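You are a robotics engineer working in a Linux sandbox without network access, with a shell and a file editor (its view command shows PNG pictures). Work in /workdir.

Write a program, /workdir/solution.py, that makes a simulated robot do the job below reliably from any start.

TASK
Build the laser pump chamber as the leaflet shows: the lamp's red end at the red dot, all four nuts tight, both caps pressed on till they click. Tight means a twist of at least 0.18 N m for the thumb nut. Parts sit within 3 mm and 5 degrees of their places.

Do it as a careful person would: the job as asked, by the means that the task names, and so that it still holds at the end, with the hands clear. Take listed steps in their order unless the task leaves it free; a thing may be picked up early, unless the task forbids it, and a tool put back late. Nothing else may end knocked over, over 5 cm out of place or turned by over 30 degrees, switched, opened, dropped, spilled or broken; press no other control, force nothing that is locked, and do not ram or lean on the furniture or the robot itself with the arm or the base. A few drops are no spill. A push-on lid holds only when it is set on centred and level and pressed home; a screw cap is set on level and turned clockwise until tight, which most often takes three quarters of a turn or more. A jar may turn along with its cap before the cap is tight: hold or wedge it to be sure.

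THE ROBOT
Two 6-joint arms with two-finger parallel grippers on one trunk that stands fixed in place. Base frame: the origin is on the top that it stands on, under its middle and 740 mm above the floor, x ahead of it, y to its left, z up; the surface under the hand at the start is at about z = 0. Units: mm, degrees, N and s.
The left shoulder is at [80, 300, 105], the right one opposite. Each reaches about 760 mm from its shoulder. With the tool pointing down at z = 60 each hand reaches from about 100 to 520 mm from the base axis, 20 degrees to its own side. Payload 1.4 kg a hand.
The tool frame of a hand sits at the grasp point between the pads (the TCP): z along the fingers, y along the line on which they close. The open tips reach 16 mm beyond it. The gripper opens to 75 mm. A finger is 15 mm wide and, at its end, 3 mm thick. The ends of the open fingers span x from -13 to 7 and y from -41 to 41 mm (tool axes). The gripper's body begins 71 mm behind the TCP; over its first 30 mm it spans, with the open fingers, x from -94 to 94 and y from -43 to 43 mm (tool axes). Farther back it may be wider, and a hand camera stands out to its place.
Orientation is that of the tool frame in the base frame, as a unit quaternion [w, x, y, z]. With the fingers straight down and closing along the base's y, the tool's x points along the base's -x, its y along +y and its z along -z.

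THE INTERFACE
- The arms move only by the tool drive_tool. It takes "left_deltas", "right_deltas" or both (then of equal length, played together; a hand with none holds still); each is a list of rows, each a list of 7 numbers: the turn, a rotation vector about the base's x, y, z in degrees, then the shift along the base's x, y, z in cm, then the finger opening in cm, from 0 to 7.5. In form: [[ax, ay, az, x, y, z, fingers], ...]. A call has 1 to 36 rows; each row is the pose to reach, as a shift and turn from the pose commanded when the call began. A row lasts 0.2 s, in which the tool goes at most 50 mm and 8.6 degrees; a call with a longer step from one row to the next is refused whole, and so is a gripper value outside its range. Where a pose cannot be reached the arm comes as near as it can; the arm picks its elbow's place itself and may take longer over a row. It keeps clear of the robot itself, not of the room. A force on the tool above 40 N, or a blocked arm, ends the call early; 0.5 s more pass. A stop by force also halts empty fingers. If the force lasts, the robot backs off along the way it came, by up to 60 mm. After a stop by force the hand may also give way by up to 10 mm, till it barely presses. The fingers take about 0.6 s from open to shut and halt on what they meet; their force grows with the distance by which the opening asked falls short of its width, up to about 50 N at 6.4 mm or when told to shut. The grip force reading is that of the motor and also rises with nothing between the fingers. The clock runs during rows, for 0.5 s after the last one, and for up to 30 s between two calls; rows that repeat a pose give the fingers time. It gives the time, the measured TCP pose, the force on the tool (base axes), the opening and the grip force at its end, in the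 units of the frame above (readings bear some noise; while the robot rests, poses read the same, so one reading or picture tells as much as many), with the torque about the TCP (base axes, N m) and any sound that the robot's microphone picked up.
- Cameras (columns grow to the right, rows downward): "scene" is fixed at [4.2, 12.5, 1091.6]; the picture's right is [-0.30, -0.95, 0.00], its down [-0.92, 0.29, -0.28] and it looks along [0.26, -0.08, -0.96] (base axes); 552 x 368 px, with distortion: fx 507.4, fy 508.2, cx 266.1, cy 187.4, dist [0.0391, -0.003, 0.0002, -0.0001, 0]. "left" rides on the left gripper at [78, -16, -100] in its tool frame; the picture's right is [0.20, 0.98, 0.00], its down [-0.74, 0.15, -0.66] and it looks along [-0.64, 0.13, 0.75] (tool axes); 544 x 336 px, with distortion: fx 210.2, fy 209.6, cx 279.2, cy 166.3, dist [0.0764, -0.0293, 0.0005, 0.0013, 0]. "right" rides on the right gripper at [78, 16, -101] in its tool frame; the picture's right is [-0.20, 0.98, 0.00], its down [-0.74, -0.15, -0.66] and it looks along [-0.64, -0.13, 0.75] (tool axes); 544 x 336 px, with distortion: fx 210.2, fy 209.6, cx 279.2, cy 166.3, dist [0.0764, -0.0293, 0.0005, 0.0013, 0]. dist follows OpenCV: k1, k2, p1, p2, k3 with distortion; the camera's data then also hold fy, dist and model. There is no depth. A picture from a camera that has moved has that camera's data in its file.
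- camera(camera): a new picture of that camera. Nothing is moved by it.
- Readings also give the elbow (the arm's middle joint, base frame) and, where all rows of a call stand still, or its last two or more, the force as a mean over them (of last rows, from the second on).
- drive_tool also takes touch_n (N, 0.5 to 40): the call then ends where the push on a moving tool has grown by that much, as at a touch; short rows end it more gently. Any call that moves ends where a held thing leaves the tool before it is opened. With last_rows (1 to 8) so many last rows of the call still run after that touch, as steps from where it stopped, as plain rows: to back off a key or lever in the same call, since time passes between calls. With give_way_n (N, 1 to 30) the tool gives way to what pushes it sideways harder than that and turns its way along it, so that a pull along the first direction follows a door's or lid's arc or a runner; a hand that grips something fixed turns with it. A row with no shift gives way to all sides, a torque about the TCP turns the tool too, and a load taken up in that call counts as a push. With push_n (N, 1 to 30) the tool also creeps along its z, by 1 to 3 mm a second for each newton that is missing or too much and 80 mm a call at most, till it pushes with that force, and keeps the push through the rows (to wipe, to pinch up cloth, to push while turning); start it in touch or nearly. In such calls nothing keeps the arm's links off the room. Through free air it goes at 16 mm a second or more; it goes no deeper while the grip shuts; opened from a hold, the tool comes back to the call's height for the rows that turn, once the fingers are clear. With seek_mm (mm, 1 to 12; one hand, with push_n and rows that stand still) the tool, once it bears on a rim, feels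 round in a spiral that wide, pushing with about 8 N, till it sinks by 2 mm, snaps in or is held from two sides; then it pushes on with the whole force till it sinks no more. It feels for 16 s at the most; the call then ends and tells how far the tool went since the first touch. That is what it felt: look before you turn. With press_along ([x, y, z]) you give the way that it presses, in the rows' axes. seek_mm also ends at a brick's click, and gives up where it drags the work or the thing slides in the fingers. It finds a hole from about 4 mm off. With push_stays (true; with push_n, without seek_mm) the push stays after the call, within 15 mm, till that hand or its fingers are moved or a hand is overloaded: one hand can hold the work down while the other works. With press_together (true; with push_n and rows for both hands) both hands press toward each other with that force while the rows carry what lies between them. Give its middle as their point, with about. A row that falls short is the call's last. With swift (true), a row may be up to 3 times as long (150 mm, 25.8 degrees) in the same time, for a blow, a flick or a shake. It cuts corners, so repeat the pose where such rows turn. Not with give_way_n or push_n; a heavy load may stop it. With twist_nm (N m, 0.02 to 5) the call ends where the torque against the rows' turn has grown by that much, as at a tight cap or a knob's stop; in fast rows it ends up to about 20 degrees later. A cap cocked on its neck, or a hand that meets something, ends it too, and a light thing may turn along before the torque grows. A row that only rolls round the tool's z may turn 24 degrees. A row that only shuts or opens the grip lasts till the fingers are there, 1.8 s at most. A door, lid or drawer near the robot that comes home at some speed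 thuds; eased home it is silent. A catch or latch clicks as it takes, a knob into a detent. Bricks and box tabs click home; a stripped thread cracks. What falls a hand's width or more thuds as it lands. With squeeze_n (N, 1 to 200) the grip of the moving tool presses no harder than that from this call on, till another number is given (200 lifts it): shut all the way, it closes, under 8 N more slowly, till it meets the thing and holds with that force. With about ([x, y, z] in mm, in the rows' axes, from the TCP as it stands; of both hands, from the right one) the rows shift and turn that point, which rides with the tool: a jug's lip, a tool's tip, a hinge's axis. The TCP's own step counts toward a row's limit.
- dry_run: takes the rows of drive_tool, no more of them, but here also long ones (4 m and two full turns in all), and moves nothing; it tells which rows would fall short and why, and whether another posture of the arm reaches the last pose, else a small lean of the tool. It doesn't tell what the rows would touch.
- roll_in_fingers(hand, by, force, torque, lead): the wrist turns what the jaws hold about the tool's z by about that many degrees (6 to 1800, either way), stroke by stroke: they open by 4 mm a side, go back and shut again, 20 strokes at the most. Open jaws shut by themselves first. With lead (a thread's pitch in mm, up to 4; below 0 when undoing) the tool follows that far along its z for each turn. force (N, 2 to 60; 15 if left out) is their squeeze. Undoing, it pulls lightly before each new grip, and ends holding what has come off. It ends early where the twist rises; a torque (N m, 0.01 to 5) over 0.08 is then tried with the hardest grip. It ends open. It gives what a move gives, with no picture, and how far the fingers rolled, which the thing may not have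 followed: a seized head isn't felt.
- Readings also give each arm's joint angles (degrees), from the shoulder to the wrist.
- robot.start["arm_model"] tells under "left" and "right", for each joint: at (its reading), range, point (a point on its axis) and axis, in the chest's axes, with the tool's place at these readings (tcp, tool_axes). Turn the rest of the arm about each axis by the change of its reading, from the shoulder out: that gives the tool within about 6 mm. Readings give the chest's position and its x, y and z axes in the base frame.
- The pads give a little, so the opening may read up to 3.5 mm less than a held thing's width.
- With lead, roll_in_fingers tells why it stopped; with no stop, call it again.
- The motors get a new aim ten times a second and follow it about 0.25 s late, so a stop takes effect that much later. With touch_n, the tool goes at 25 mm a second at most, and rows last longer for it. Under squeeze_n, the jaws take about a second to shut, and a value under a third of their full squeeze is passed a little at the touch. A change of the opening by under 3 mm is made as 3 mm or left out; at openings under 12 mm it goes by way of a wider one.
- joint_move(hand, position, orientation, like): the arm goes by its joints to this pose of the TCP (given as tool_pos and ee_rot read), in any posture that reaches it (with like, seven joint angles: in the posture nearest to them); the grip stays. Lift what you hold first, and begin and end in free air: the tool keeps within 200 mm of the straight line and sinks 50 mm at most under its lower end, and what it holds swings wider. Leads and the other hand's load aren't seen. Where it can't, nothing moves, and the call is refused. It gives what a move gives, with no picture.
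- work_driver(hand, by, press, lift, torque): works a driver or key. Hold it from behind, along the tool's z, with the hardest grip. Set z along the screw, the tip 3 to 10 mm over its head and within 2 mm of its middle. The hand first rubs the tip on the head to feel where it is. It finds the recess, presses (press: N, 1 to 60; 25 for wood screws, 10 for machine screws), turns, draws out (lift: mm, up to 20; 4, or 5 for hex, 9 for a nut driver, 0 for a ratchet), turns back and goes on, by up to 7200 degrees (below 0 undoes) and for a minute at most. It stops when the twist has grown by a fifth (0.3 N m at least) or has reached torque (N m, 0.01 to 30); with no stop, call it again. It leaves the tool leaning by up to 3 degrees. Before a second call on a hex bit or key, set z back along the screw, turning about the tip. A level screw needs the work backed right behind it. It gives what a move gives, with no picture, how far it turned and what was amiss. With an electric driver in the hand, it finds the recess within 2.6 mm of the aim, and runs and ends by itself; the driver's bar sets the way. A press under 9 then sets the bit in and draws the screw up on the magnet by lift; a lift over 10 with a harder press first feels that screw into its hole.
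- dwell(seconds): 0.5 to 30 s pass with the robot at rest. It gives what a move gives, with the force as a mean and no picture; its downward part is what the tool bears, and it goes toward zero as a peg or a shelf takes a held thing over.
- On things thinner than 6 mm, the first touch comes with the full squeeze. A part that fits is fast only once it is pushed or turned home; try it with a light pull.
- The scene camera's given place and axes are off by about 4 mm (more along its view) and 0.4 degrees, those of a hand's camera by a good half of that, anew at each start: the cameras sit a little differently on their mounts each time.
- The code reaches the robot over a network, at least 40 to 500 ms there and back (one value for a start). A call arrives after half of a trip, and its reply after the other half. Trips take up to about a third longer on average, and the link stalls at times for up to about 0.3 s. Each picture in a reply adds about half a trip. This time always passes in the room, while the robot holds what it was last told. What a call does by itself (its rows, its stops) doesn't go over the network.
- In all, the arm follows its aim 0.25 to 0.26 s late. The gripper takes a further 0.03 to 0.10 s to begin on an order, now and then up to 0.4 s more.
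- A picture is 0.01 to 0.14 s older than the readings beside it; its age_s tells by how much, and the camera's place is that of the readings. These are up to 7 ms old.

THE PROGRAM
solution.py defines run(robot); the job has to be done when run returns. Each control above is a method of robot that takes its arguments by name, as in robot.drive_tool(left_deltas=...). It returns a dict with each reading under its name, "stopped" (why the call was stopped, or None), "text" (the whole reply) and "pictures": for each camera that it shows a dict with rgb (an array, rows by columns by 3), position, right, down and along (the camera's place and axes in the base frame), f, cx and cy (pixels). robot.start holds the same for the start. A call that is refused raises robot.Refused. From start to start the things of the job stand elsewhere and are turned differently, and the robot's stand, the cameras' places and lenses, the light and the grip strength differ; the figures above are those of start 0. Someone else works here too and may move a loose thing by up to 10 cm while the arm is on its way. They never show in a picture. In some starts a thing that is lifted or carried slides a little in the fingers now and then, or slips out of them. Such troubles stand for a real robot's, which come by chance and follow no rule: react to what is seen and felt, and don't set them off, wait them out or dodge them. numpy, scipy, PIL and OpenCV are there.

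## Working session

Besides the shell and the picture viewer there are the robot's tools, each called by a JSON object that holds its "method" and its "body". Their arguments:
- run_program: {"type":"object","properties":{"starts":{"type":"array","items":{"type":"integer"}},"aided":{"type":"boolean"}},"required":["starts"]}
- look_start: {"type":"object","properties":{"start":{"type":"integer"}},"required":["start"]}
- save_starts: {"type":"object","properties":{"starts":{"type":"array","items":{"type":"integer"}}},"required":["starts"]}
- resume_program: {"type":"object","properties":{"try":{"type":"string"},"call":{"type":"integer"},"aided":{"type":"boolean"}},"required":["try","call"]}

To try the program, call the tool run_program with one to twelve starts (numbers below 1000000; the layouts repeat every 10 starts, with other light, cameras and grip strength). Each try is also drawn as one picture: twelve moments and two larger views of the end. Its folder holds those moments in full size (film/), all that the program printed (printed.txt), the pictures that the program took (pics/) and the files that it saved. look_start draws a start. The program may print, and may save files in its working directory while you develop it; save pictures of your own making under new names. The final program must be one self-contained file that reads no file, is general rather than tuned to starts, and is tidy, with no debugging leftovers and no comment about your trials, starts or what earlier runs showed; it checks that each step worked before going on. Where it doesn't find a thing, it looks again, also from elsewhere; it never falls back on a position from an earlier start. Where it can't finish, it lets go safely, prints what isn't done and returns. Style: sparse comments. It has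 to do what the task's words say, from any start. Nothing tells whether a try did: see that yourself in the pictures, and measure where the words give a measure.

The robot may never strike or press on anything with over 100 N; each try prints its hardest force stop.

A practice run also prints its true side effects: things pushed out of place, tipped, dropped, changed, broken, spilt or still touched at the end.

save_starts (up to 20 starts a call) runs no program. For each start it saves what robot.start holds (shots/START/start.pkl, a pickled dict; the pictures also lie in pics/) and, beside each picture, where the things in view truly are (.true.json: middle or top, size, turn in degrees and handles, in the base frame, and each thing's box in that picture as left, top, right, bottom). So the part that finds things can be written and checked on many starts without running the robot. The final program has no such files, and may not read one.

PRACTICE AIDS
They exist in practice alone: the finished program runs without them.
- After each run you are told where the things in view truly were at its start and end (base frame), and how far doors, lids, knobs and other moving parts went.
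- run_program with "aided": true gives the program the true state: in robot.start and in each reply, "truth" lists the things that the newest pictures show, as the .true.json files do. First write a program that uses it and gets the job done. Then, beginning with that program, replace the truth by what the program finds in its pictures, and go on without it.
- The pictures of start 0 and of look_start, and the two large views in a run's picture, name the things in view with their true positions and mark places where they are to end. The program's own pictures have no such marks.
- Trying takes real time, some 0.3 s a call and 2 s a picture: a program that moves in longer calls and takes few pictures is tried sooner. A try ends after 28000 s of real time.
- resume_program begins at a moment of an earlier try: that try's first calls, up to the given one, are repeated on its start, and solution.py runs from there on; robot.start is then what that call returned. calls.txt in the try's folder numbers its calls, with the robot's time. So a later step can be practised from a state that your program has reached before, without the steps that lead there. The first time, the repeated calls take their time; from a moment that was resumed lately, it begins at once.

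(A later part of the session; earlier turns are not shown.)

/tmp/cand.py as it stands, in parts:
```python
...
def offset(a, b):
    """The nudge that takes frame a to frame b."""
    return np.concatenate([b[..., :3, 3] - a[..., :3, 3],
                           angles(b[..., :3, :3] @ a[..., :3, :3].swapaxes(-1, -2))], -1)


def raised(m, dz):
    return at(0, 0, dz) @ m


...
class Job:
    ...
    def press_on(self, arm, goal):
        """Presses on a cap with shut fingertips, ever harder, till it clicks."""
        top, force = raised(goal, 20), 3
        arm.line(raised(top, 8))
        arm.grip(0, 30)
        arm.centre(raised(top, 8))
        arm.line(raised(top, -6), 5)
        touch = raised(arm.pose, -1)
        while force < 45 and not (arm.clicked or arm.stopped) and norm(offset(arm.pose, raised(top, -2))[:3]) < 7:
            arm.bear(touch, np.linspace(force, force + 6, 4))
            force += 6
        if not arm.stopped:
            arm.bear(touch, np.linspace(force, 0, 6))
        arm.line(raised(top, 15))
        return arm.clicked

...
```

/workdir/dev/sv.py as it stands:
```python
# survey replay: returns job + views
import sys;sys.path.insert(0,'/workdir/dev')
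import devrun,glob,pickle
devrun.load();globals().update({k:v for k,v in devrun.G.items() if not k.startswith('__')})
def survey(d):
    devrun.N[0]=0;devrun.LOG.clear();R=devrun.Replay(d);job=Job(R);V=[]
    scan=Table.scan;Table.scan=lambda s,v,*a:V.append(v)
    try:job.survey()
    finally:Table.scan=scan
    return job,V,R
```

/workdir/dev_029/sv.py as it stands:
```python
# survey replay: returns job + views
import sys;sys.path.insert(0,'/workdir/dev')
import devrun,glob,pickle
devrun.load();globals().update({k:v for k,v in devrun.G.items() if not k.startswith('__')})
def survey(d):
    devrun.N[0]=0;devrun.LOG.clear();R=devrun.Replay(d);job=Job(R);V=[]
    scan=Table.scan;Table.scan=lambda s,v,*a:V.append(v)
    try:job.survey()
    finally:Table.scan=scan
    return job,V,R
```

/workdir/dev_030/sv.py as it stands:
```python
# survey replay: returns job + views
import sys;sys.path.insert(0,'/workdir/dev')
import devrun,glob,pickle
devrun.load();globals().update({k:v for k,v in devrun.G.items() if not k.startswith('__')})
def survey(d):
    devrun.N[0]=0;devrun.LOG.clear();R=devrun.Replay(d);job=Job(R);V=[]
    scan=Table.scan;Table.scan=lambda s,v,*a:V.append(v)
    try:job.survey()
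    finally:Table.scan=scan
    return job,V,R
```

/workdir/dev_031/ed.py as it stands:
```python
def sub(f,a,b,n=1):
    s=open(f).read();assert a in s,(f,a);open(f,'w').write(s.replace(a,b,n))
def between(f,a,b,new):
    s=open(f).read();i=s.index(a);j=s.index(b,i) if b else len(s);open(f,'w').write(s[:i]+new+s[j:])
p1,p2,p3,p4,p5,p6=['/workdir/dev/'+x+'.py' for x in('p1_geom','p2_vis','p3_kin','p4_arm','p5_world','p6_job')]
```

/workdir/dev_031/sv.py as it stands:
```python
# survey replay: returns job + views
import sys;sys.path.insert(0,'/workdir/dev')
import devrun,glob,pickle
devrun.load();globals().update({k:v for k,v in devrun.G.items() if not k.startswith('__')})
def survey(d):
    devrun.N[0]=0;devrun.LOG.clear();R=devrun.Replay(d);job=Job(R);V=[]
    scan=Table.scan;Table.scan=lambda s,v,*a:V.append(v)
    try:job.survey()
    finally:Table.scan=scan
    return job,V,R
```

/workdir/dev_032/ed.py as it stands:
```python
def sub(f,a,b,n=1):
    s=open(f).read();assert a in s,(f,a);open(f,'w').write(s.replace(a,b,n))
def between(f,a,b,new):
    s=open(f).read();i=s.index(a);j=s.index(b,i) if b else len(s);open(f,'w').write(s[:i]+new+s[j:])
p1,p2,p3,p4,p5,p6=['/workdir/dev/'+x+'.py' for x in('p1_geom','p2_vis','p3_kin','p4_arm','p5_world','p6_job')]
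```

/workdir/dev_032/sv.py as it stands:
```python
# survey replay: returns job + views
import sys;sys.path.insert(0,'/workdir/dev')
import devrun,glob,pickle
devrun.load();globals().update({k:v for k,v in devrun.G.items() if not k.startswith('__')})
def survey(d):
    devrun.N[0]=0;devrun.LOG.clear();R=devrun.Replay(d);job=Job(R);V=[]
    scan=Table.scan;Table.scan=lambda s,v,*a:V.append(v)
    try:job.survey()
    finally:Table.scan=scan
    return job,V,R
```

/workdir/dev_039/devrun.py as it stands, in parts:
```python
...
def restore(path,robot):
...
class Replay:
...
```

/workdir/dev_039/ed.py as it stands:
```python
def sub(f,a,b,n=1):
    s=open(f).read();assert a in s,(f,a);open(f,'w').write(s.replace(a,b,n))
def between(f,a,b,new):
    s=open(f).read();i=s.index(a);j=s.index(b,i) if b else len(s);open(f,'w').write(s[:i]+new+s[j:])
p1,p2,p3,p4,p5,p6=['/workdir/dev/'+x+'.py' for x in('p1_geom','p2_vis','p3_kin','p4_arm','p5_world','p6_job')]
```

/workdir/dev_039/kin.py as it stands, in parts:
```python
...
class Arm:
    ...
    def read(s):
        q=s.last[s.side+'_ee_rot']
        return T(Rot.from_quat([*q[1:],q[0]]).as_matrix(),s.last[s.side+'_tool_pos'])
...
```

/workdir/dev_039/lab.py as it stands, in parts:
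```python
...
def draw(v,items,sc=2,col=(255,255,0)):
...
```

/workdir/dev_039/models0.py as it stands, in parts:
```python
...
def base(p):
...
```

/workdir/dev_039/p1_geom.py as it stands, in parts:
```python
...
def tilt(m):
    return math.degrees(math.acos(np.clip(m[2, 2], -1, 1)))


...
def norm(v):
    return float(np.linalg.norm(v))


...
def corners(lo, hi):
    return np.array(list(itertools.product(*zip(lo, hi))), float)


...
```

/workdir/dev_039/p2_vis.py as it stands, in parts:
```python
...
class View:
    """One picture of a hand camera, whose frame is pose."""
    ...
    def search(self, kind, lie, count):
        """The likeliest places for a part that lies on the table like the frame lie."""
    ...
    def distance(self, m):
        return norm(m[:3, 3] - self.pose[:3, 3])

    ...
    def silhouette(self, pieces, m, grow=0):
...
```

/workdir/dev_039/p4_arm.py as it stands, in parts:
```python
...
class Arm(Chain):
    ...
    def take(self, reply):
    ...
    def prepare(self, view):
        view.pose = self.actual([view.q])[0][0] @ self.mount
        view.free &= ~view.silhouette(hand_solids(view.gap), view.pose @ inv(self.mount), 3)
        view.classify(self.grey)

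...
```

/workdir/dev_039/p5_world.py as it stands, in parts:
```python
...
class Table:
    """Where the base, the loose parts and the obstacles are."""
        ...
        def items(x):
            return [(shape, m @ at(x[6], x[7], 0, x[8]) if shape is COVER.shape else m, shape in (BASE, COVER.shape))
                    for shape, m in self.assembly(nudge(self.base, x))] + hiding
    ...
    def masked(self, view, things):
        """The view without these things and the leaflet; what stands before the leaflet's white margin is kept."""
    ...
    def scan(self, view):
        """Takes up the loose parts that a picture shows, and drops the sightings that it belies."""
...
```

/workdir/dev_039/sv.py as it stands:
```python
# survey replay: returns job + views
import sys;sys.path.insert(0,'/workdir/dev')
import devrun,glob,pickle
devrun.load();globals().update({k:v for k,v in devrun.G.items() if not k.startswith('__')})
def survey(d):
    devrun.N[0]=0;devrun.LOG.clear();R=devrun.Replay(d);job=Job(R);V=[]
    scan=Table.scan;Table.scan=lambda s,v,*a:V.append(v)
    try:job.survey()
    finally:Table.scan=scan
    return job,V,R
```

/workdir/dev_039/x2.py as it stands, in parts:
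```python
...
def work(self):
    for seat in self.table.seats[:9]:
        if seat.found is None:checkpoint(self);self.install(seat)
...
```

```bash
cd /workdir; for s in 118 119; do echo == $s; grep -E "PLACED (near left|blue)|torque" runs/039_start$s/notes.txt | cut -c1-150; done; echo == 113; grep -nE -B6 -A8 "PRINT Trouble" runs/039_start113/notes.txt | cut -c1-190; echo == 122; grep -E -B14 -A16 "PRINT Trouble" runs/039_start122/notes.txt | cut -c1-170
```

```text
== 118
#420 EVENT None stopped in row 4 (right hand): the torque grew by the amount asked; the commanded pose is  False
#434   torque 0.04 [0.0 -0.1 0.1 0.3 0.2 0.4 0.1 0.1 -0.3 -0.1 -0.3]
#493   torque 0.04 [0.0 2.1 2.8 2.6 2.1 1.6 1.1 1.1 1.8 3.0 3.6]
#563 EVENT None stopped in row 21 (left hand): the torque grew by the amount asked; the commanded pose is  False
#575   torque 0.05 [0.0 1.0 1.3 1.8 3.1 2.1 2.2 3.3 3.2]
#580 PLACED near left thumb nut 0.75 [-0.2 -0.3 1.1 0.1 0.1 0.0] T[297.0 54.0 77.0]y173t0
#623 EVENT None stopped in row 9 (left hand): the torque grew by the amount asked; the commanded pose is n False
#636   torque 0.04 [0.0 0.1 -0.3 -0.2 -0.6 0.1 0.1 -0.2 0.1 -0.3 0.2]
#663 EVENT None stopped in row 20 (left hand): the torque grew by the amount asked; the commanded pose is  False
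#675   torque 0.02 [0.0 0.3 1.0 2.5 2.0 2.4 2.7 3.1 4.2 4.2]
#747 EVENT None stopped in row 24 (right hand): the torque grew by the amount asked; the commanded pose is False
#759   torque 0.02 [0.0 1.8 1.8 1.4 1.1 1.7 2.4 2.5 3.2 3.7]
#795 PLACED blue cap 0.59 [-0.1 0.2 0.9 0.1 0.3 -0.0] T[363.0 107.0 32.0]y-76t0
== 119
#342 EVENT None stopped in row 20 (right hand): the torque grew by the amount asked; the commanded pose is False
#355   torque 0.03 [0.0 1.0 2.0 2.0 1.9 2.1 2.5 2.8 3.8 3.1]
#426 EVENT None stopped in row 20 (left hand): the torque grew by the amount asked; the commanded pose is  False
#439   torque 0.04 [0.0 1.5 2.7 1.6 1.4 1.5 1.4 2.0 2.4 2.8 2.8]
#444 PLACED near left thumb nut 0.71 [-0.2 -0.0 1.1 0.2 -0.1 -0.0] T[297.0 54.0 77.0]y161t0
#486 EVENT None stopped in row 7 (right hand): the torque grew by the amount asked; the commanded pose is  False
#499   torque 0.04 [0.0 -0.2 -0.4 -0.8 0.1 0.3 0.3 0.3 -0.2 -0.1 0.3]
#502 EVENT None stopped in row 18 (right hand): the torque grew by the amount asked; the commanded pose is False
#515   torque 0.04 [0.0 0.1 0.0 0.2 0.0 -0.2 0.1 0.1 0.2 0.0 -0.1]
#544 EVENT None stopped in row 18 (right hand): the torque grew by the amount asked; the commanded pose is False
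#557   torque 0.03 [0.0 -0.1 -0.2 0.2 0.1 0.1 0.5 0.3 0.1 0.1 -0.4]
#573   torque 0.03 [0.0 -0.7 0.6 -0.2 -0.2 -0.3 0.1 -0.4 -0.1 0.0 -0.1]
#576 EVENT None stopped in row 5 (right hand): the torque grew by the amount asked; the commanded pose is  False
#584   torque 0.03 [0.0 2.0 2.5 2.3 3.7 4.8]
#663   torque 0.03 [0.0 0.9 2.2 2.3 2.9 3.5 3.7]
#700 PLACED blue cap 0.47 [-0.0 0.0 0.5 -0.3 0.5 -0.0] T[363.0 107.0 32.0]y-63t0
== 113
77-#158 PLACED lamp 0.67 [-0.4 1.0 -0.1 0.5 0.0 -0.1] T[320.0 1.0 44.0]y-90t9
78-#158 CHECKPOINT
79-#159 plan arched reflector 2.88 left 16 0.26 [-0.0 0.0 30.0] 28.78 -90.44 [333.1 -1.9 60.2] 0.00
80-#160 lagging [-1.0 0.2 -6.3 -0.5 0.1 0.2] [0.6 0.2 1.1]
81-#162 refit arched reflector 0.11 1.00 0.04 [-0.5 -0.6 -0.5 -0.0 0.0 -0.7] Terr[-88.6 -20.8 -1.0]y28t0
82-#163 refit arched reflector 0.10 1.00 0.04 [-2.4 0.5 1.7 0.0 -0.1 -3.3] Terr[-90.5 -19.7 1.1]y28t0
83:#163 PRINT Trouble with the arched reflector: the arched reflector is not where it was.
84-#164 plan arched reflector 4.98 left 16 14.92 [-0.0 -3.9 30.9] 27.87 -90.44 [333.1 -5.8 61.1] 15.00
85-#166 refit arched reflector 0.76 1.00 0.98 [0.2 1.2 -4.2 0.2 -0.0 -0.0] Terr[1.6 -2.5 -5.1]y28t0
86-#169 refit arched reflector 0.78 0.98 0.97 [0.5 -1.5 1.3 0.1 -0.0 0.1] Terr[2.1 -4.1 -3.8]y28t0
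87-#172 gripped [0.1 0.6 4.4 -0.2 -0.3 0.2] [-0.1 1.0 -1.0 -0.1 0.2 -0.2] 53.70
88-#174 hold arched reflector 0.74 [0.3 -0.1 1.3 0.2 0.5 0.2] 53.70 Terr[1.8 -2.8 -5.1]y28t0
89-#177 hold arched reflector 0.77 [-0.1 0.1 0.1 -0.0 -0.2 0.0] 53.70 Terr[0.4 -1.1 -0.4]y-91t1
90-#179   down 21 [0.4 -0.7 -19.6 0.1 0.2 0.0]
91-#180   rub 21 [1.3 0.9 -14.3 -0.2 -0.1 0.0]
== 122
#745 gripped [0.8 -0.8 -0.5 -0.0 -0.2 -0.1] [-1.2 -0.5 -2.0 -0.1 0.4 -0.2] 16.70
#747   wide [0.6 -0.1 0.4 0.0 0.3 -0.0] 0.62 [-1.7 -0.2 3.6 -0.0 -4.3 0.0] 0.72
#747 hold orange cap 0.72 [-1.7 -0.2 3.6 -0.0 -4.3 0.0] 16.70 Terr[3.4 3.4 -3.9]y-110t0
#750   wide [0.2 -0.1 -0.2 0.0 -0.1 -0.0] 0.70 [2.5 0.3 -3.0 0.0 7.0 -0.0] 0.82
#750 hold orange cap 0.70 [0.2 -0.1 -0.2 0.0 -0.1 -0.0] 16.70 Terr[4.0 3.3 -2.6]y-156t4
#752   down 14.00 [-0.8 -0.4 -11.4 -0.1 0.3 0.0]
#753   rub 14.00 [-1.4 -0.3 -11.0 -0.4 0.9 -0.1]
#754   rub 14.00 [-2.8 -0.1 -6.6 -0.3 0.8 -0.1]
#755   home [-2.8 -0.5 -2.0 -0.2 0.8 -0.1]
#762   on top [-0.6 -0.1 3.9 -0.1 0.1 0.2] [0.3 0.7 -0.1]
#763   press 9 [1.9 2.2 7.6 0.7 -0.7 0.4] [-0.1 1.3 7.4]
#764   press 15 [2.3 3.3 8.6 1.0 -0.9 0.5] [1.0 1.0 12.1]
#767 refit orange cap 0.66 1.00 0.89 [0.8 0.4 1.8 0.0 -0.7 0.0] Terr[2.1 1.6 -0.4]y-154t0
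#767 PLACED orange cap 0.66 [0.8 0.4 1.8 0.1 -0.7 -0.0] T[363.0 -157.0 33.0]y-154t0
#767 PRINT Trouble with the orange cap: the orange cap is not home yet.
#771 plan orange cap 5.30 right 16 20.43 [1.4 -5.3 22.9] 59.14 59.14 [361.9 -160.0 44.9] 20.43
#774 refit orange cap 0.52 1.00 0.95 [0.1 0.1 -0.0 0.0 -0.0 0.0] Terr[2.1 2.4 -0.5]y-154t0
#774 PLACED orange cap 0.52 [0.9 0.5 1.8 0.1 -0.8 -0.0] T[363.0 -157.0 33.0]y-154t0
#782   on top [-0.3 -0.2 1.4 -0.0 0.0 0.1] [1.3 -0.8 4.6]
#783   press 9 [1.7 2.3 2.8 0.6 -0.3 0.2] [-1.0 -0.9 8.9]
#784   press 15 [1.7 3.1 4.1 0.9 -0.3 0.2] [1.3 0.3 11.7]
#785 EVENT snap None False
#785   press 21 [1.7 3.5 5.1 1.2 -0.5 0.1] [0.9 0.7 18.4]
#788 refit orange cap 0.58 1.00 0.96 [-0.5 -0.6 -0.8 -0.3 -0.3 -0.0] Terr[1.5 1.3 -0.5]y-154t0
#788 PLACED orange cap 0.58 [0.4 -0.2 1.0 -0.2 -1.1 -0.0] T[363.0 -157.0 32.0]y-154t0
#793 PRINT The pump chamber is built.
#793 cpu 48.73
```

```bash
cd /workdir && awk '/CHECKPOINT/{n++} n==2' runs/039_start124/notes.txt | cut -c1-230 | head -60; grep world runs/039_start124/notes.txt | cut -c1-700
```

```text
#65 CHECKPOINT
#66 plan saddle 4.67 right 16 9.95 [2.8 0.0 23.7] -12.32 -0.10 [330.5 3.9 43.9] 10.00
#68 refit saddle 0.07 1.00 0.00 [0.3 -1.8 -0.1 0.0 0.0 0.0] Terr[36.1 -89.4 -0.5]y-105t0
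#69 refit saddle 0.07 1.00 0.00 [1.9 -4.1 0.1 0.0 -0.0 -2.0] Terr[37.7 -91.7 -0.4]y-105t0
#69 PRINT Trouble with the left saddle: the saddle is not where it was.
#74 search saddle right [225.0 -260.0 140.0] 1
#74 PRINT Trouble with the left saddle: the saddle cannot be gripped where it seems to lie.
#76 search saddle right [220.0 -340.0 125.0] 0
#78 search saddle right [280.0 -360.0 125.0] 0
#80 search saddle right [330.0 -340.0 125.0] 0
#82 search saddle right [225.0 -260.0 140.0] 1
#82 PRINT Trouble with the left saddle: the saddle cannot be gripped where it seems to lie.
#84 search saddle right [220.0 -340.0 125.0] 0
#86 search saddle right [280.0 -360.0 125.0] 0
#88 search saddle right [330.0 -340.0 125.0] 0
#90 search saddle right [225.0 -260.0 140.0] 0
#91 lagging [5.5 -2.4 0.7 -0.0 -0.7 0.1] [-4.1 2.2 -1.9]
#93 search saddle right [400.0 -360.0 125.0] 0
#95 search saddle right [300.0 -170.0 125.0] 1
#97 plan saddle 6.41 left 16 9.99 [2.8 0.0 23.7] -15.12 -0.10 [330.5 3.9 43.9] 10.00
#99 refit saddle 0.93 1.00 0.71 [1.4 1.2 2.2 -0.3 0.1 -0.5] Terr[0.3 0.6 0.9]y-105t0
#102 refit saddle 0.88 1.00 0.30 [0.3 -0.3 -0.4 0.1 0.0 0.2] Terr[0.6 0.3 0.5]y-105t0
#105 gripped [1.5 0.1 -3.6 0.3 0.2 0.3] [-0.7 0.0 0.5 -0.2 -0.0 -0.2] 17.70
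#107 hold saddle 0.92 [-0.7 -0.0 -1.1 0.3 -0.3 0.3] 17.70 Terr[1.5 -0.0 1.9]y-105t1
#110 hold saddle 0.91 [0.1 -0.0 -0.1 0.0 0.0 0.1] 17.70 Terr[0.3 -0.5 -0.4]y-90t0
#112   down 59.20 [-0.7 -0.1 -56.3 -0.0 -0.0 -0.1]
#113   rub 59.20 [0.6 0.2 -50.7 -0.0 0.2 0.0]
#114   down 46.60 [0.3 0.0 -42.2 -0.1 0.3 0.0]
#116   home [0.2 0.8 0.8 0.1 0.5 -0.0]
#117 hold saddle 0.85 [-0.2 0.1 0.3 0.1 -0.2 -0.0] 17.70 Terr[1.2 -0.2 -0.9]y-90t0
#117   seated [-0.3 0.4 0.8 0.2 0.6 -0.1]
#121 refit saddle 0.89 1.00 0.73 [-0.2 1.2 -0.9 1.8 -0.4 0.3] Terr[1.0 0.5 -1.2]y-90t0
#121 PLACED left saddle 0.89 [-0.2 1.2 -0.9 1.8 -0.4 0.3] T[332.0 4.0 32.0]y-90t0
#40 world [333.2 -50.1 20.2] [539.0 -266.5 0.0 539.0 169.5 0.0] [('saddle', [220.0, -205.0, -0.0], 168), ('flat reflector', [450.0, 140.0, -0.0], 105), ('orange cap', [436.0, 66.0, -1.0], 0), ('saddle', [350.0, -218.0, -2.0], 12), ('thumb nut', [490.0, -49.0, -0.0], 0), ('thumb nut', [448.0, 7.0, -0.0], 0), ('thumb nut', [464.0, -206.0, -0.0], 0), ('thumb nut', [492.0, -97.0, 0.0], 0), ('arched reflector', [451.0, 238.0, -0.0], 90), ('blue cap', [492.0, 16.0, -1.0], 0), ('clamp', [352.0, -285.0, -2.0], 151), ('lamp', [274.0, 255.0, 18.0], -25), ('laser rod', [317.0, 234.0, 19.0], 155), ('cover', [463.0, -336.0, -1.0], -1), ('clamp', [338.0, -387.0, -1.0], 145)]
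```

View /workdir/runs/039_start119/film.png

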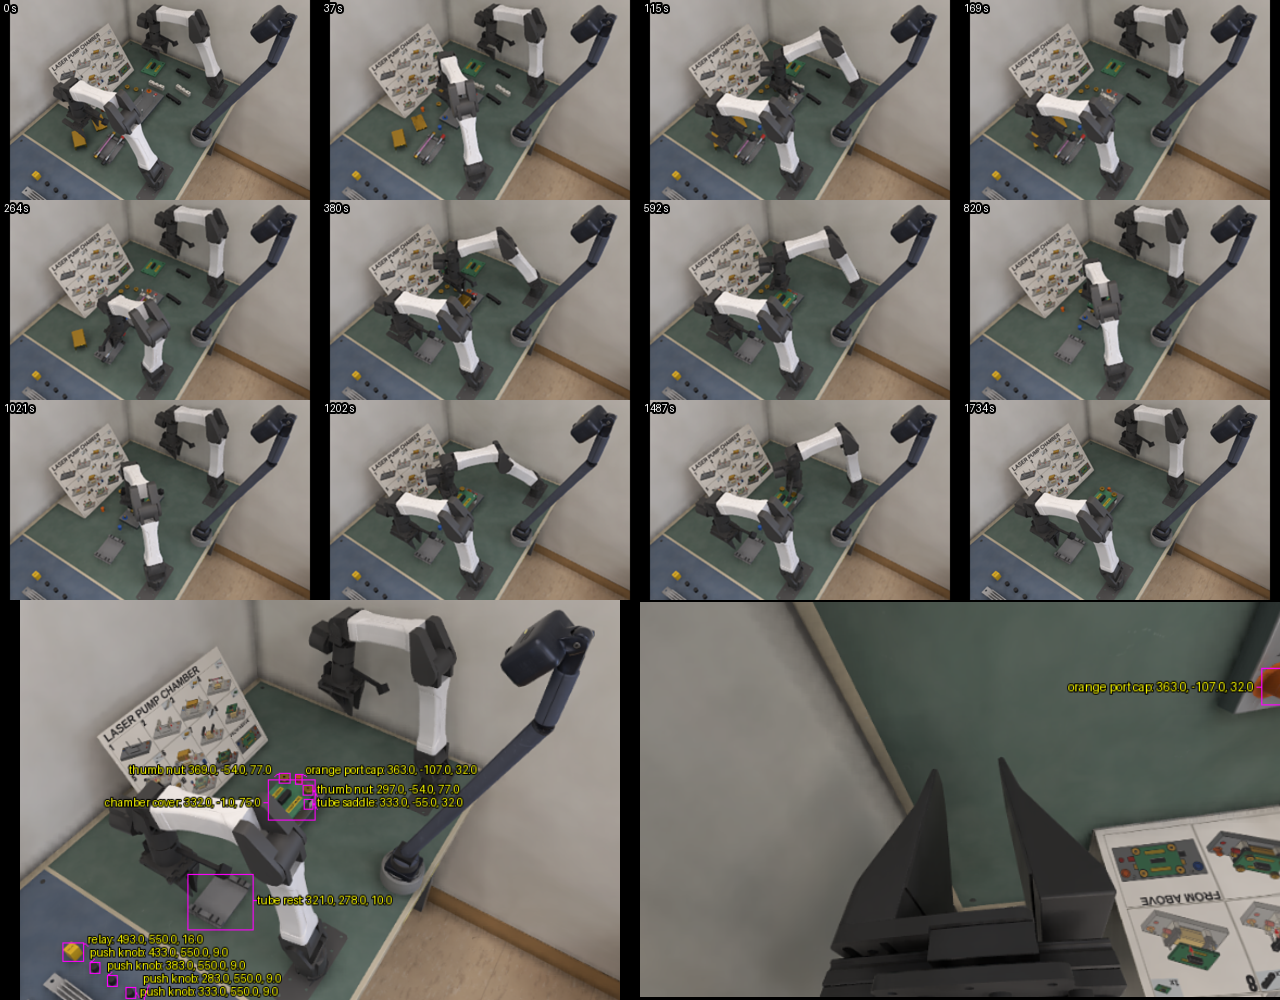

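```bash
cd /workdir && cat > /tmp/r1.py <<'EOF'
import sys;sys.path.insert(0,'/workdir/dev')
exec(open('/workdir/dev/sv.py').read())
import os
d='runs/039_start124';R=devrun.Replay(d,96);R.L=R.L[65:]
job=devrun.restore(d+'/state_65.pkl',R);scan=Table.scan;ims=[]
def sc(self,view):
    old=list(self.sightings);scan(self,view)
    for s in self.sightings:
        if s[1] is SADDLE and not any(s is o for o in old):
            print(devrun.N[0],round(s[0],2),s[2][:3,3].round(),round(tilt(s[2])),round(view.distance(s[2])))
            im=devrun.draw(view,[(SADDLE.shape,s[2],True)],1);m=(view.colours['white']&view.free)[::-1,::-1]
            ims.append(np.hstack([im,np.dstack([m*255]*3).astype(np.uint8)]))
Table.scan=sc
try:job.work()
except devrun.End:pass
cv2.imwrite('v/a.png',np.vstack(ims[:1]+ims[-1:]))
EOF
OMP_NUM_THREADS=1 python3 /tmp/r1.py; grep -hE -A1 "EVENT snap" runs/039_*/notes.txt runs/031_*/notes.txt | grep press | awk '{print $3}' | sort -n | uniq -c | tr '\n' ';'; echo; grep -hE -A1 "EVENT snap" runs/039_*/notes.txt | grep press | cut -c1-70
```

```text
Trouble with the left saddle: the saddle is not where it was.
74 0.21 [ 177. -491.   -0.] 0 349
Trouble with the left saddle: the saddle cannot be gripped where it seems to lie.
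82 0.25 [ 185. -483.    9.] 90 337
Trouble with the left saddle: the saddle cannot be gripped where it seems to lie.
95 0.86 [ 183. -118.   -1.] 0 263
      3 15;      7 18;     17 21;     11 24;      4 27;      2 30;
#670   press 21 [-0.1 -1.4 5.4 -0.8 0.0 0.1] [-0.4 1.1 19.0]
#704   press 27 [5.9 -1.9 9.9 -1.1 -2.1 0.3] [-1.0 0.5 23.8]
#720   press 21 [2.6 -1.7 6.1 -0.3 -0.5 -0.1] [1.3 -1.8 19.3]
#752   press 21 [2.4 2.3 7.3 0.7 -0.6 -0.0] [-0.4 -0.2 17.4]
#667   press 15 [2.7 -1.5 4.1 -0.2 -0.2 0.3] [0.5 -1.5 12.8]
#698   press 15 [3.0 0.8 2.8 0.4 -1.0 0.0] [0.2 0.0 14.5]
#649   press 21 [0.2 -1.3 6.5 -0.4 0.1 0.0] [1.4 -0.3 19.9]
#681   press 21 [3.6 -2.1 8.7 -0.2 -0.8 0.4] [-0.3 0.4 18.2]
#701   press 21 [-0.9 -0.0 1.1 0.0 0.4 0.0] [-1.6 1.4 19.3]
#732   press 21 [2.7 -1.9 2.4 -0.2 -0.6 0.0] [-0.5 0.0 19.4]
#792   press 21 [0.2 -0.7 6.2 -0.2 0.1 -0.0] [-0.1 -0.4 19.5]
#825   press 21 [3.0 -1.1 7.0 -0.0 -0.8 -0.1] [-1.1 1.2 17.4]
#697   press 15 [-0.3 -1.0 2.2 -0.5 -0.0 -0.0] [-0.2 -0.4 13.1]
#728   press 21 [2.1 -0.9 3.4 0.1 -0.5 0.0] [-1.0 0.8 18.3]
#757   press 27 [3.9 -4.3 8.8 -1.3 -1.0 -0.0] [1.0 -0.9 21.6]
#793   press 21 [3.6 -2.6 6.9 -1.1 -1.4 0.1] [-0.5 -1.1 17.5]
#655   press 21 [-0.4 -1.2 5.5 -0.3 0.1 -0.1] [-0.7 0.1 19.2]
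#686   press 21 [2.3 2.4 5.5 0.8 -0.6 -0.0] [1.0 -0.8 18.5]
#732   press 21 [-1.9 -0.4 4.6 -0.2 0.7 -0.1] [0.8 -0.7 20.0]
#785   press 21 [1.7 3.5 5.1 1.2 -0.5 0.1] [0.9 0.7 18.4]
#659   press 27 [-0.7 -0.3 5.9 -0.4 0.0 0.3] [-0.6 -0.4 24.0]
#690   press 21 [4.5 -1.5 7.2 -0.0 -1.2 0.5] [0.5 -1.1 18.6]
#692   press 21 [1.1 -0.6 7.2 -0.5 -0.5 -0.1] [0.1 -0.3 17.9]
#724   press 27 [5.4 4.4 12.4 1.4 -1.6 0.1] [1.1 0.0 21.4]
```

View /workdir/v/a.png

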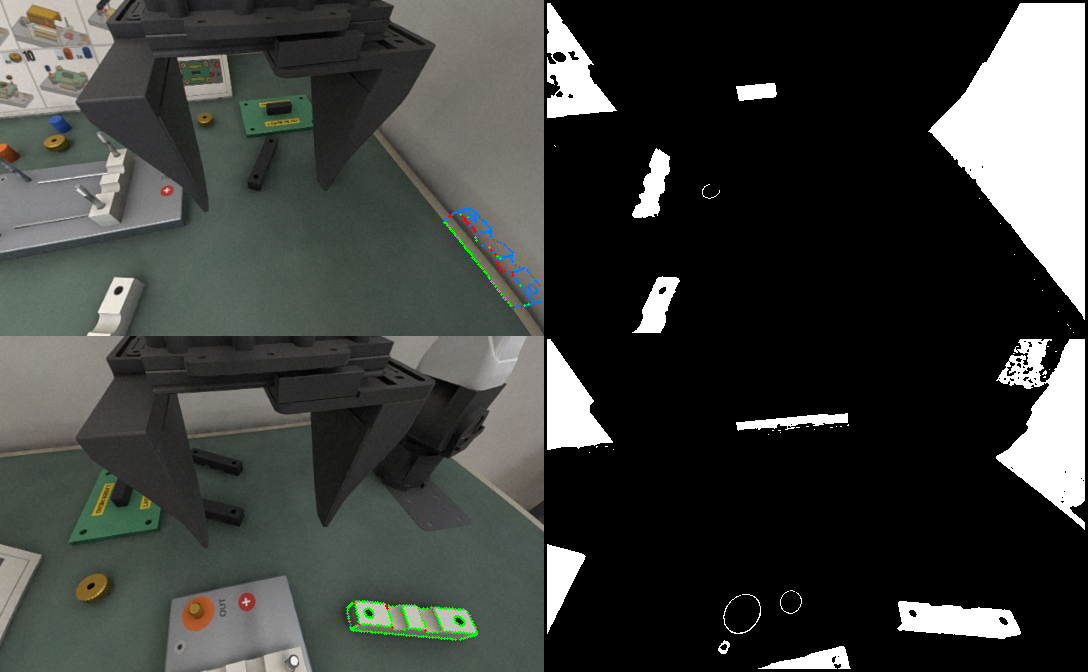

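```bash
cd /workdir && python3 - <<'EOF'
import glob,re,numpy as np,collections
D=collections.defaultdict(list)
for f in glob.glob('runs/03[129]_*/notes.txt'):
    for l in open(f):
        v=[np.array(x.split(),float) for x in re.findall(r'\[([-\d. ]+)\]',l)]
        if '  on top' in l:top=v[0][:3]+[0,0,1]
        if '  press' in l:D[int(l.split()[2])].append((np.linalg.norm(v[0][:3]-top),v[1][2],f[5:18]))
for k in sorted(D):
    a=np.array([x[:2] for x in D[k]]);print(k,len(a),'move',np.percentile(a[:,0],[50,90,100]).round(1),'force',np.percentile(a[:,1],[0,50,100]).round(1))
EOF
cat > /tmp/e4.py <<'EOF'
exec(open('/workdir/dev/ed.py').read())
between(p5,'''        """The view without these things and the leaflet;''',"        for shape, m in things:\n            view.hide",
'''        """The view without these things, the wall and the leaflet; what stands before their pale foot is kept."""
        view, y = copy.copy(view), self.base[1, 3] - WALL
        wall = [corners((x, y, 0), (x + 50, y + 20, 100)) for x in range(50, 650, 50)]
        foot, sheet = (view.silhouette(pieces, np.eye(4)) for pieces in (wall + [self.leaflet[:4]], [self.leaflet[2:]]))
        pale = cv2.erode((view.colours['white'] | view.colours['grey']).astype(np.uint8), None) > 0
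        view.free = view.free & ~sheet & ~(foot & pale)
''')
EOF
python3 /tmp/e4.py; sed -i "s/m=(view.colours\['white'\]&view.free)/m=(view.colours['white']\&self.masked(view,[]).free)/" /tmp/r1.py; cat > /tmp/r2.py <<'EOF'
import sys;sys.path.insert(0,'/workdir/dev')
from ffe import *
d='runs/039_start124';st,L=devrun.read(d);job=devrun.restore(d+'/state_65.pkl',None);tb=job.table;tb.fallen.add(SADDLE);ims=[]
for n in(74,76,78,80,82,93):
    arm=job.arms[0];last=L[n-2][2];arm.q=np.array(last['right_joint angles'])[arm.joints];arm.take(last)
    v=View(L[n-1][2]['pictures']['right']);v.q,v.gap=arm.q,arm.gap;arm.prepare(v);tb.sightings=[];tb.scan(v)
    print(n,[(k.name[:6],round(float(q),2),m[:2,3].round().tolist()) for q,k,m in tb.sightings if k in(SADDLE,CLAMP)])
    m=tb.masked(v,[]);im=v.image.astype(np.uint8).copy();im[~m.free]//=3;im[m.free&m.colours['white']]=(255,0,0);ims.append(im[::-1,::-1,::-1])
cv2.imwrite('v/a.png',np.vstack([np.hstack(ims[:2]),np.hstack(ims[2:4])]))
EOF
OMP_NUM_THREADS=1 python3 /tmp/r2.py
```

```text
6 20 move [ 4.2 14.7 18.5] force [1.  5.2 7.8]
9 44 move [2.3 3.5 4.4] force [ 6.   8.4 11.2]
12 20 move [ 5.6 16.9 19.8] force [ 6.9  9.7 12.7]
15 44 move [3.3 5.6 6. ] force [10.8 13.  16. ]
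18 20 move [ 6.9 19.3 21.9] force [11.8 15.4 17.8]
21 37 move [4.9 7.5 9.1] force [16.6 18.4 20.4]
24 13 move [10.3 23.2 23.5] force [16.5 19.6 22.9]
27 5 move [ 7.7 11.1 11.2] force [21.4 22.8 24. ]
30 2 move [32.4 42.8 45.4] force [ 0.7 12.2 23.8]
74 [('clamp', 0.52, [352.0, -287.0]), ('saddle', 0.36, [183.0, -118.0])]
76 [('clamp', 0.62, [352.0, -288.0])]
78 [('clamp', 0.57, [339.0, -388.0]), ('clamp', 0.37, [352.0, -287.0])]
80 [('clamp', 0.72, [351.0, -286.0]), ('clamp', 0.49, [338.0, -387.0])]
82 [('clamp', 0.52, [352.0, -286.0]), ('saddle', 0.42, [183.0, -117.0])]
93 []
```

View /workdir/v/a.png

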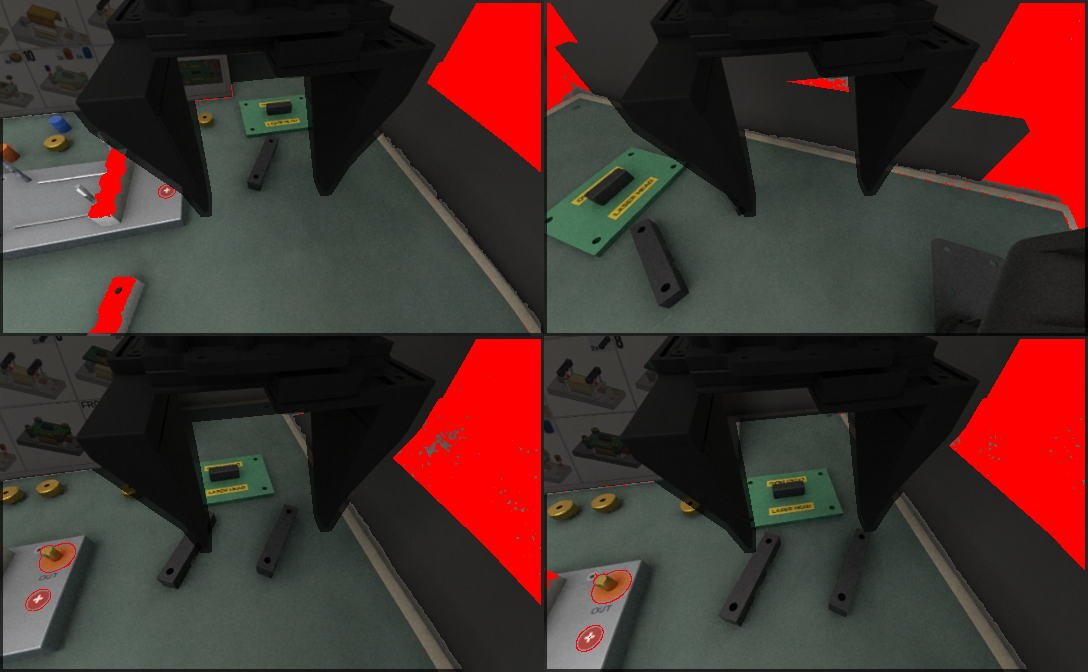

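```bash
cd /workdir && cat > /tmp/e5.py <<'EOF'
exec(open('/workdir/dev/ed.py').read())
sub(p6,"norm(offset(arm.pose, raised(top, -2))[:3]) < 7:","norm(offset(arm.pose, touch)[:3]) < 6 + 0.3 * force:")
sub(p6,'''"""Presses on a cap with shut fingertips, ever harder, till it clicks."""''','''"""Presses on a cap with shut fingertips, ever harder, till it clicks or they slide off."""''')
EOF
python3 /tmp/e5.py; cat dev/build.py; python3 dev/build.py /tmp/cand.py; python3 -m pyflakes /tmp/cand.py 2>&1 | head; grep -nE "note|shot\(|checkpoint|truth|open\(|pickle|__import__|fmt" /tmp/cand.py; grep -n "#" /tmp/cand.py | grep -v -- "-----" | cut -c1-170; grep -n -A14 "def work" /tmp/cand.py
```

```text
"""concatenate the pieces into solution.py without the dev-only calls"""
import ast,glob,re,sys
DEV={'note','shot','checkpoint'}
src=''.join(open(f).read() for f in sorted(glob.glob('/workdir/dev/p[0-9]_*.py')))
def dev(n):
    if isinstance(n,ast.Expr) and isinstance(n.value,ast.Call) and getattr(n.value.func,'id',None) in DEV:return True
    return isinstance(n,(ast.If,ast.For)) and not n.orelse and all(dev(b) for b in n.body)
drop=set()
for n in ast.walk(ast.parse(src)):
    if isinstance(n,ast.stmt) and dev(n):drop|=set(range(n.lineno,n.end_lineno+1))
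out=''.join(l for i,l in enumerate(src.splitlines(True),1) if i not in drop)
ast.parse(out)
assert not re.search(r'\b(note|shot|checkpoint|truth)\(',out)
open(sys.argv[1] if len(sys.argv)>1 else '/workdir/solution.py','w').write(out)
print(len(out.splitlines()),'lines; longest',max(map(len,out.splitlines())))
1816 lines; longest 125
python3.13: No module named pyflakes
1460:    def is_open(self, plan, *onward):
1466:            if self.is_open(plan, raised(plan.put, 40), plan.put, at(-15, 0, -5) @ drawn_back(plan.put, 50)):
120:        self.samples = np.zeros((0, 12))  # point, tangent, normals of the two faces
194:        s = s[(more > 0) & ((less < 0) | (less > 0.12))]  # of a face seen edge-on, the outline alone shows
218:# Base frame: the middle of the plate's top. Parts stand on their origin; tubes lie through theirs.
344:BROAD = 50  # a broader part is turned end over end
660:    # Joint offsets, sag of joints 2 to 5 under gravity, a turn of the camera, a shift and turn of the whole arm.
747:        self.high = self.ranges[1] - np.eye(6)[3] * max(0, 1.4 * x[3] - 1)  # or the camera meets the forearm
764:    STIFFNESS = np.array([85, 85, 85, 10, 9, 9])  # N m per radian
931:        miss[2] = max(miss[2], -0.4 * miss[2])  # a part cannot lie too low, but may seem to
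944:        self.sightings, self.fallen = [], set()  # (quality, kind, pose); kinds
1325:        detour = np.zeros((len(qs), 2))  # to the left, and up
1555:        if arm.kind.axis == 1:  # an end cap may ride on a saddle
1802:    def work(self):
1803-        steps = [self.build, self.free_hands]
1804-        for step in steps + [functools.partial(self.park, arm) for arm in self.arms]:
1805-            try:
1806-                step()
1807-            except (Retry, self.robot.Refused, ArithmeticError, ValueError, LookupError, cv2.error) as trouble:
1808-                print(f'Gave up: {trouble}.')
1809-            if self.table.leaflet is None:
1810-                break
1811-        left = [seat.name for seat in self.table.seats if not seat.fast]
1812-        print('Not done: ' + ', '.join(left) + '.' if left else 'The pump chamber is built.')
1813-
1814-
1815-def run(robot):
1816-    Job(robot).work()
```

```bash
cd /workdir && python3 - <<'EOF'
import glob,re,numpy as np,collections
# how close to their limits the checks came in the last natural run
T=[];P=collections.defaultdict(list);A=collections.Counter();F=[]
for f in sorted(glob.glob('runs/039_*/notes.txt')):
    L=open(f).read().split('\n');last=None
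    for l in L:
        if '  torque' in l:last=[float(x) for x in re.findall(r'\[(.*)\]',l)[0].split()]
        if 'PLACED' in l:
            name=re.search(r'PLACED (.*?) \d\.\d\d',l)[1];v=np.array(re.findall(r'\[([-\d. ]+)\]',l)[0].split(),float)
            P[name.split()[-1] if 'refl' not in name else name].append(np.abs(v))
            if 'nut' in name and last:T.append(np.mean(last[-2:])/10)
        for k in('AGAIN','lagging','REFUSED','  wide','meet'):
            if k in l:A[k]+=1
print('torque',len(T),np.sort(T)[:6].round(2),np.median(T),max(T));print(A)
for k,v in P.items():print(k,len(v),np.max(v,0))
EOF
grep -h AGAIN -B4 runs/039_*/notes.txt | cut -c1-150 | head -40; awk '/CHECKPOINT/{n++} n==5' runs/039_start118/notes.txt | grep -E "plan|PRINT|lies|PLACED|EVENT" | cut -c1-170
```

```text
torque 48 [0.26 0.28 0.28 0.28 0.29 0.29] 0.36 0.4699999999999999
Counter({'lagging': 51, '  wide': 32, 'AGAIN': 4})
saddle 24 [1.5 1.2 1.3 2.6 0.7 0.6]
flat reflector 12 [0.6 1.5 0.5 1.1 0.5 0.6]
rod 12 [0.9 2.  2.1 1.  0.  0.8]
lamp 12 [1.  1.9 2.6 1.6 0.  0.4]
arched reflector 34 [1.1 1.8 1.2 1.8 0.8 0.5]
clamp 24 [1.6 1.2 1.7 1.4 1.3 1.7]
cover 12 [0.5 0.8 0.3 0.2 0.3 0.3]
nut 48 [0.5 0.7 1.1 0.5 0.4 0. ]
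cap 26 [0.9 1.5 1.8 0.7 1.1 0. ]
#202   rub 22.60 [0.6 0.7 -19.6 0.1 0.1 -0.0]
#203   rub 22.60 [1.4 0.5 -14.0 0.0 0.1 0.1]
#204 EVENT None stopped in row 3 (right hand): the force on the tool changed by as much as was asked; the  False
#205   home [0.8 0.5 -13.0 -0.7 1.3 0.1]
#206   AGAIN Terr[-0.1 0.1 -7.6]y-89t5
--
#645   rub 14.00 [-0.3 1.6 -14.3 0.7 0.7 -0.1]
#646   rub 14.00 [-1.5 2.3 -14.2 0.4 0.6 -0.2]
#647   rub 14.00 [-2.5 1.1 -14.2 0.4 0.5 -0.1]
#648   rub 14.00 [-2.9 1.6 -14.3 0.6 0.5 -0.2]
#649   AGAIN Terr[-0.3 1.8 -0.3]y-165t1
--
#109   down 24 [1.2 -0.6 -20.0 -0.2 0.1 0.1]
#111   home [-0.7 1.5 -1.5 0.4 0.4 -0.1]
#112 hold flat reflector 0.46 [0.4 0.0 -0.1 -0.1 -0.7 -0.1] 53.70 Terr[4.0 -0.6 -0.5]y-90t1
#112   seated [-0.8 1.2 -2.4 1.2 0.4 -0.1]
#113   AGAIN Terr[4.0 -0.6 -0.5]y-90t1
--
#109   home [0.2 1.2 -1.4 0.4 0.2 -0.0]
#110 base 0.55 [-0.9 -1.1 -0.7 0.1 -0.0 -0.4 0.0 0.0 0.0]
#110 hold flat reflector 0.46 [0.3 -0.1 -0.6 -0.2 0.1 0.0] 53.70 Terr[0.3 -1.5 -0.4]y-90t1
#110   seated [0.1 0.4 -2.3 0.4 0.4 -0.3]
#111   AGAIN Terr[0.3 -1.5 -0.4]y-90t1
#138 plan lamp 3.32 left 16 0.02 [0.0 0.0 11.0] -104.56 -90.89 [324.8 1.3 54.7] 0.00
#148 EVENT None stopped in row 6 (left hand): the held thing left the tool; the commanded pose is now the  False
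#148 PRINT Trouble with the lamp: the lamp slipped out of the fingers.
#163   lies [329.1 218.9 18.9] 0.15 Terr[8.1 1.9 -0.1]y-104t42
#165 plan lamp 3.48 left 16 0.15 [0.0 36.0 11.0] 74.90 -30.00 [260.0 180.0 19.3] 0.00
#176 EVENT None stopped in row 7 (left hand): the force on the tool changed by as much as was asked; the c False
#182 EVENT None None True
#188   lies [224.3 197.0 8.7] 0.39 Terr[7.3 2.0 -0.3]y152t27
#190 plan lamp 3.83 left 16 0.39 [0.0 -0.0 11.0] -29.11 -60.00 [200.0 150.0 19.3] 0.00
#203 EVENT None stopped in row 7 (left hand): the force on the tool changed by as much as was asked; the c False
#212   lies [200.0 149.7 9.6] 0.13 Terr[7.0 2.7 1.6]y120t27
#214 plan lamp 4.19 left 16 0.13 [0.0 0.0 11.0] -60.59 -60.00 [230.0 210.0 19.3] 0.00
#227 EVENT None stopped in row 6 (left hand): the force on the tool changed by as much as was asked; the c False
#233 EVENT None None True
#239   lies [228.9 211.7 9.2] 0.11 Terr[7.9 2.7 1.2]y121t27
#241 plan lamp 3.48 left 16 0.11 [0.0 0.0 11.0] -59.68 -0.00 [230.0 180.0 19.3] 0.00
#253 EVENT None stopped in row 7 (left hand): the force on the tool changed by as much as was asked; the c False
#262   lies [228.0 180.6 9.5] 0.28 Terr[7.0 1.6 1.5]y-179t27
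#264 plan lamp 9.19 right 16 24.72 [0.0 -6.8 11.8] 0.15 89.11 [324.7 -5.4 55.5] 25.00
#286 PLACED lamp 0.71 [0.7 1.0 0.3 -0.3 -0.0 0.1] T[321.0 2.0 44.0]y-90t27
```

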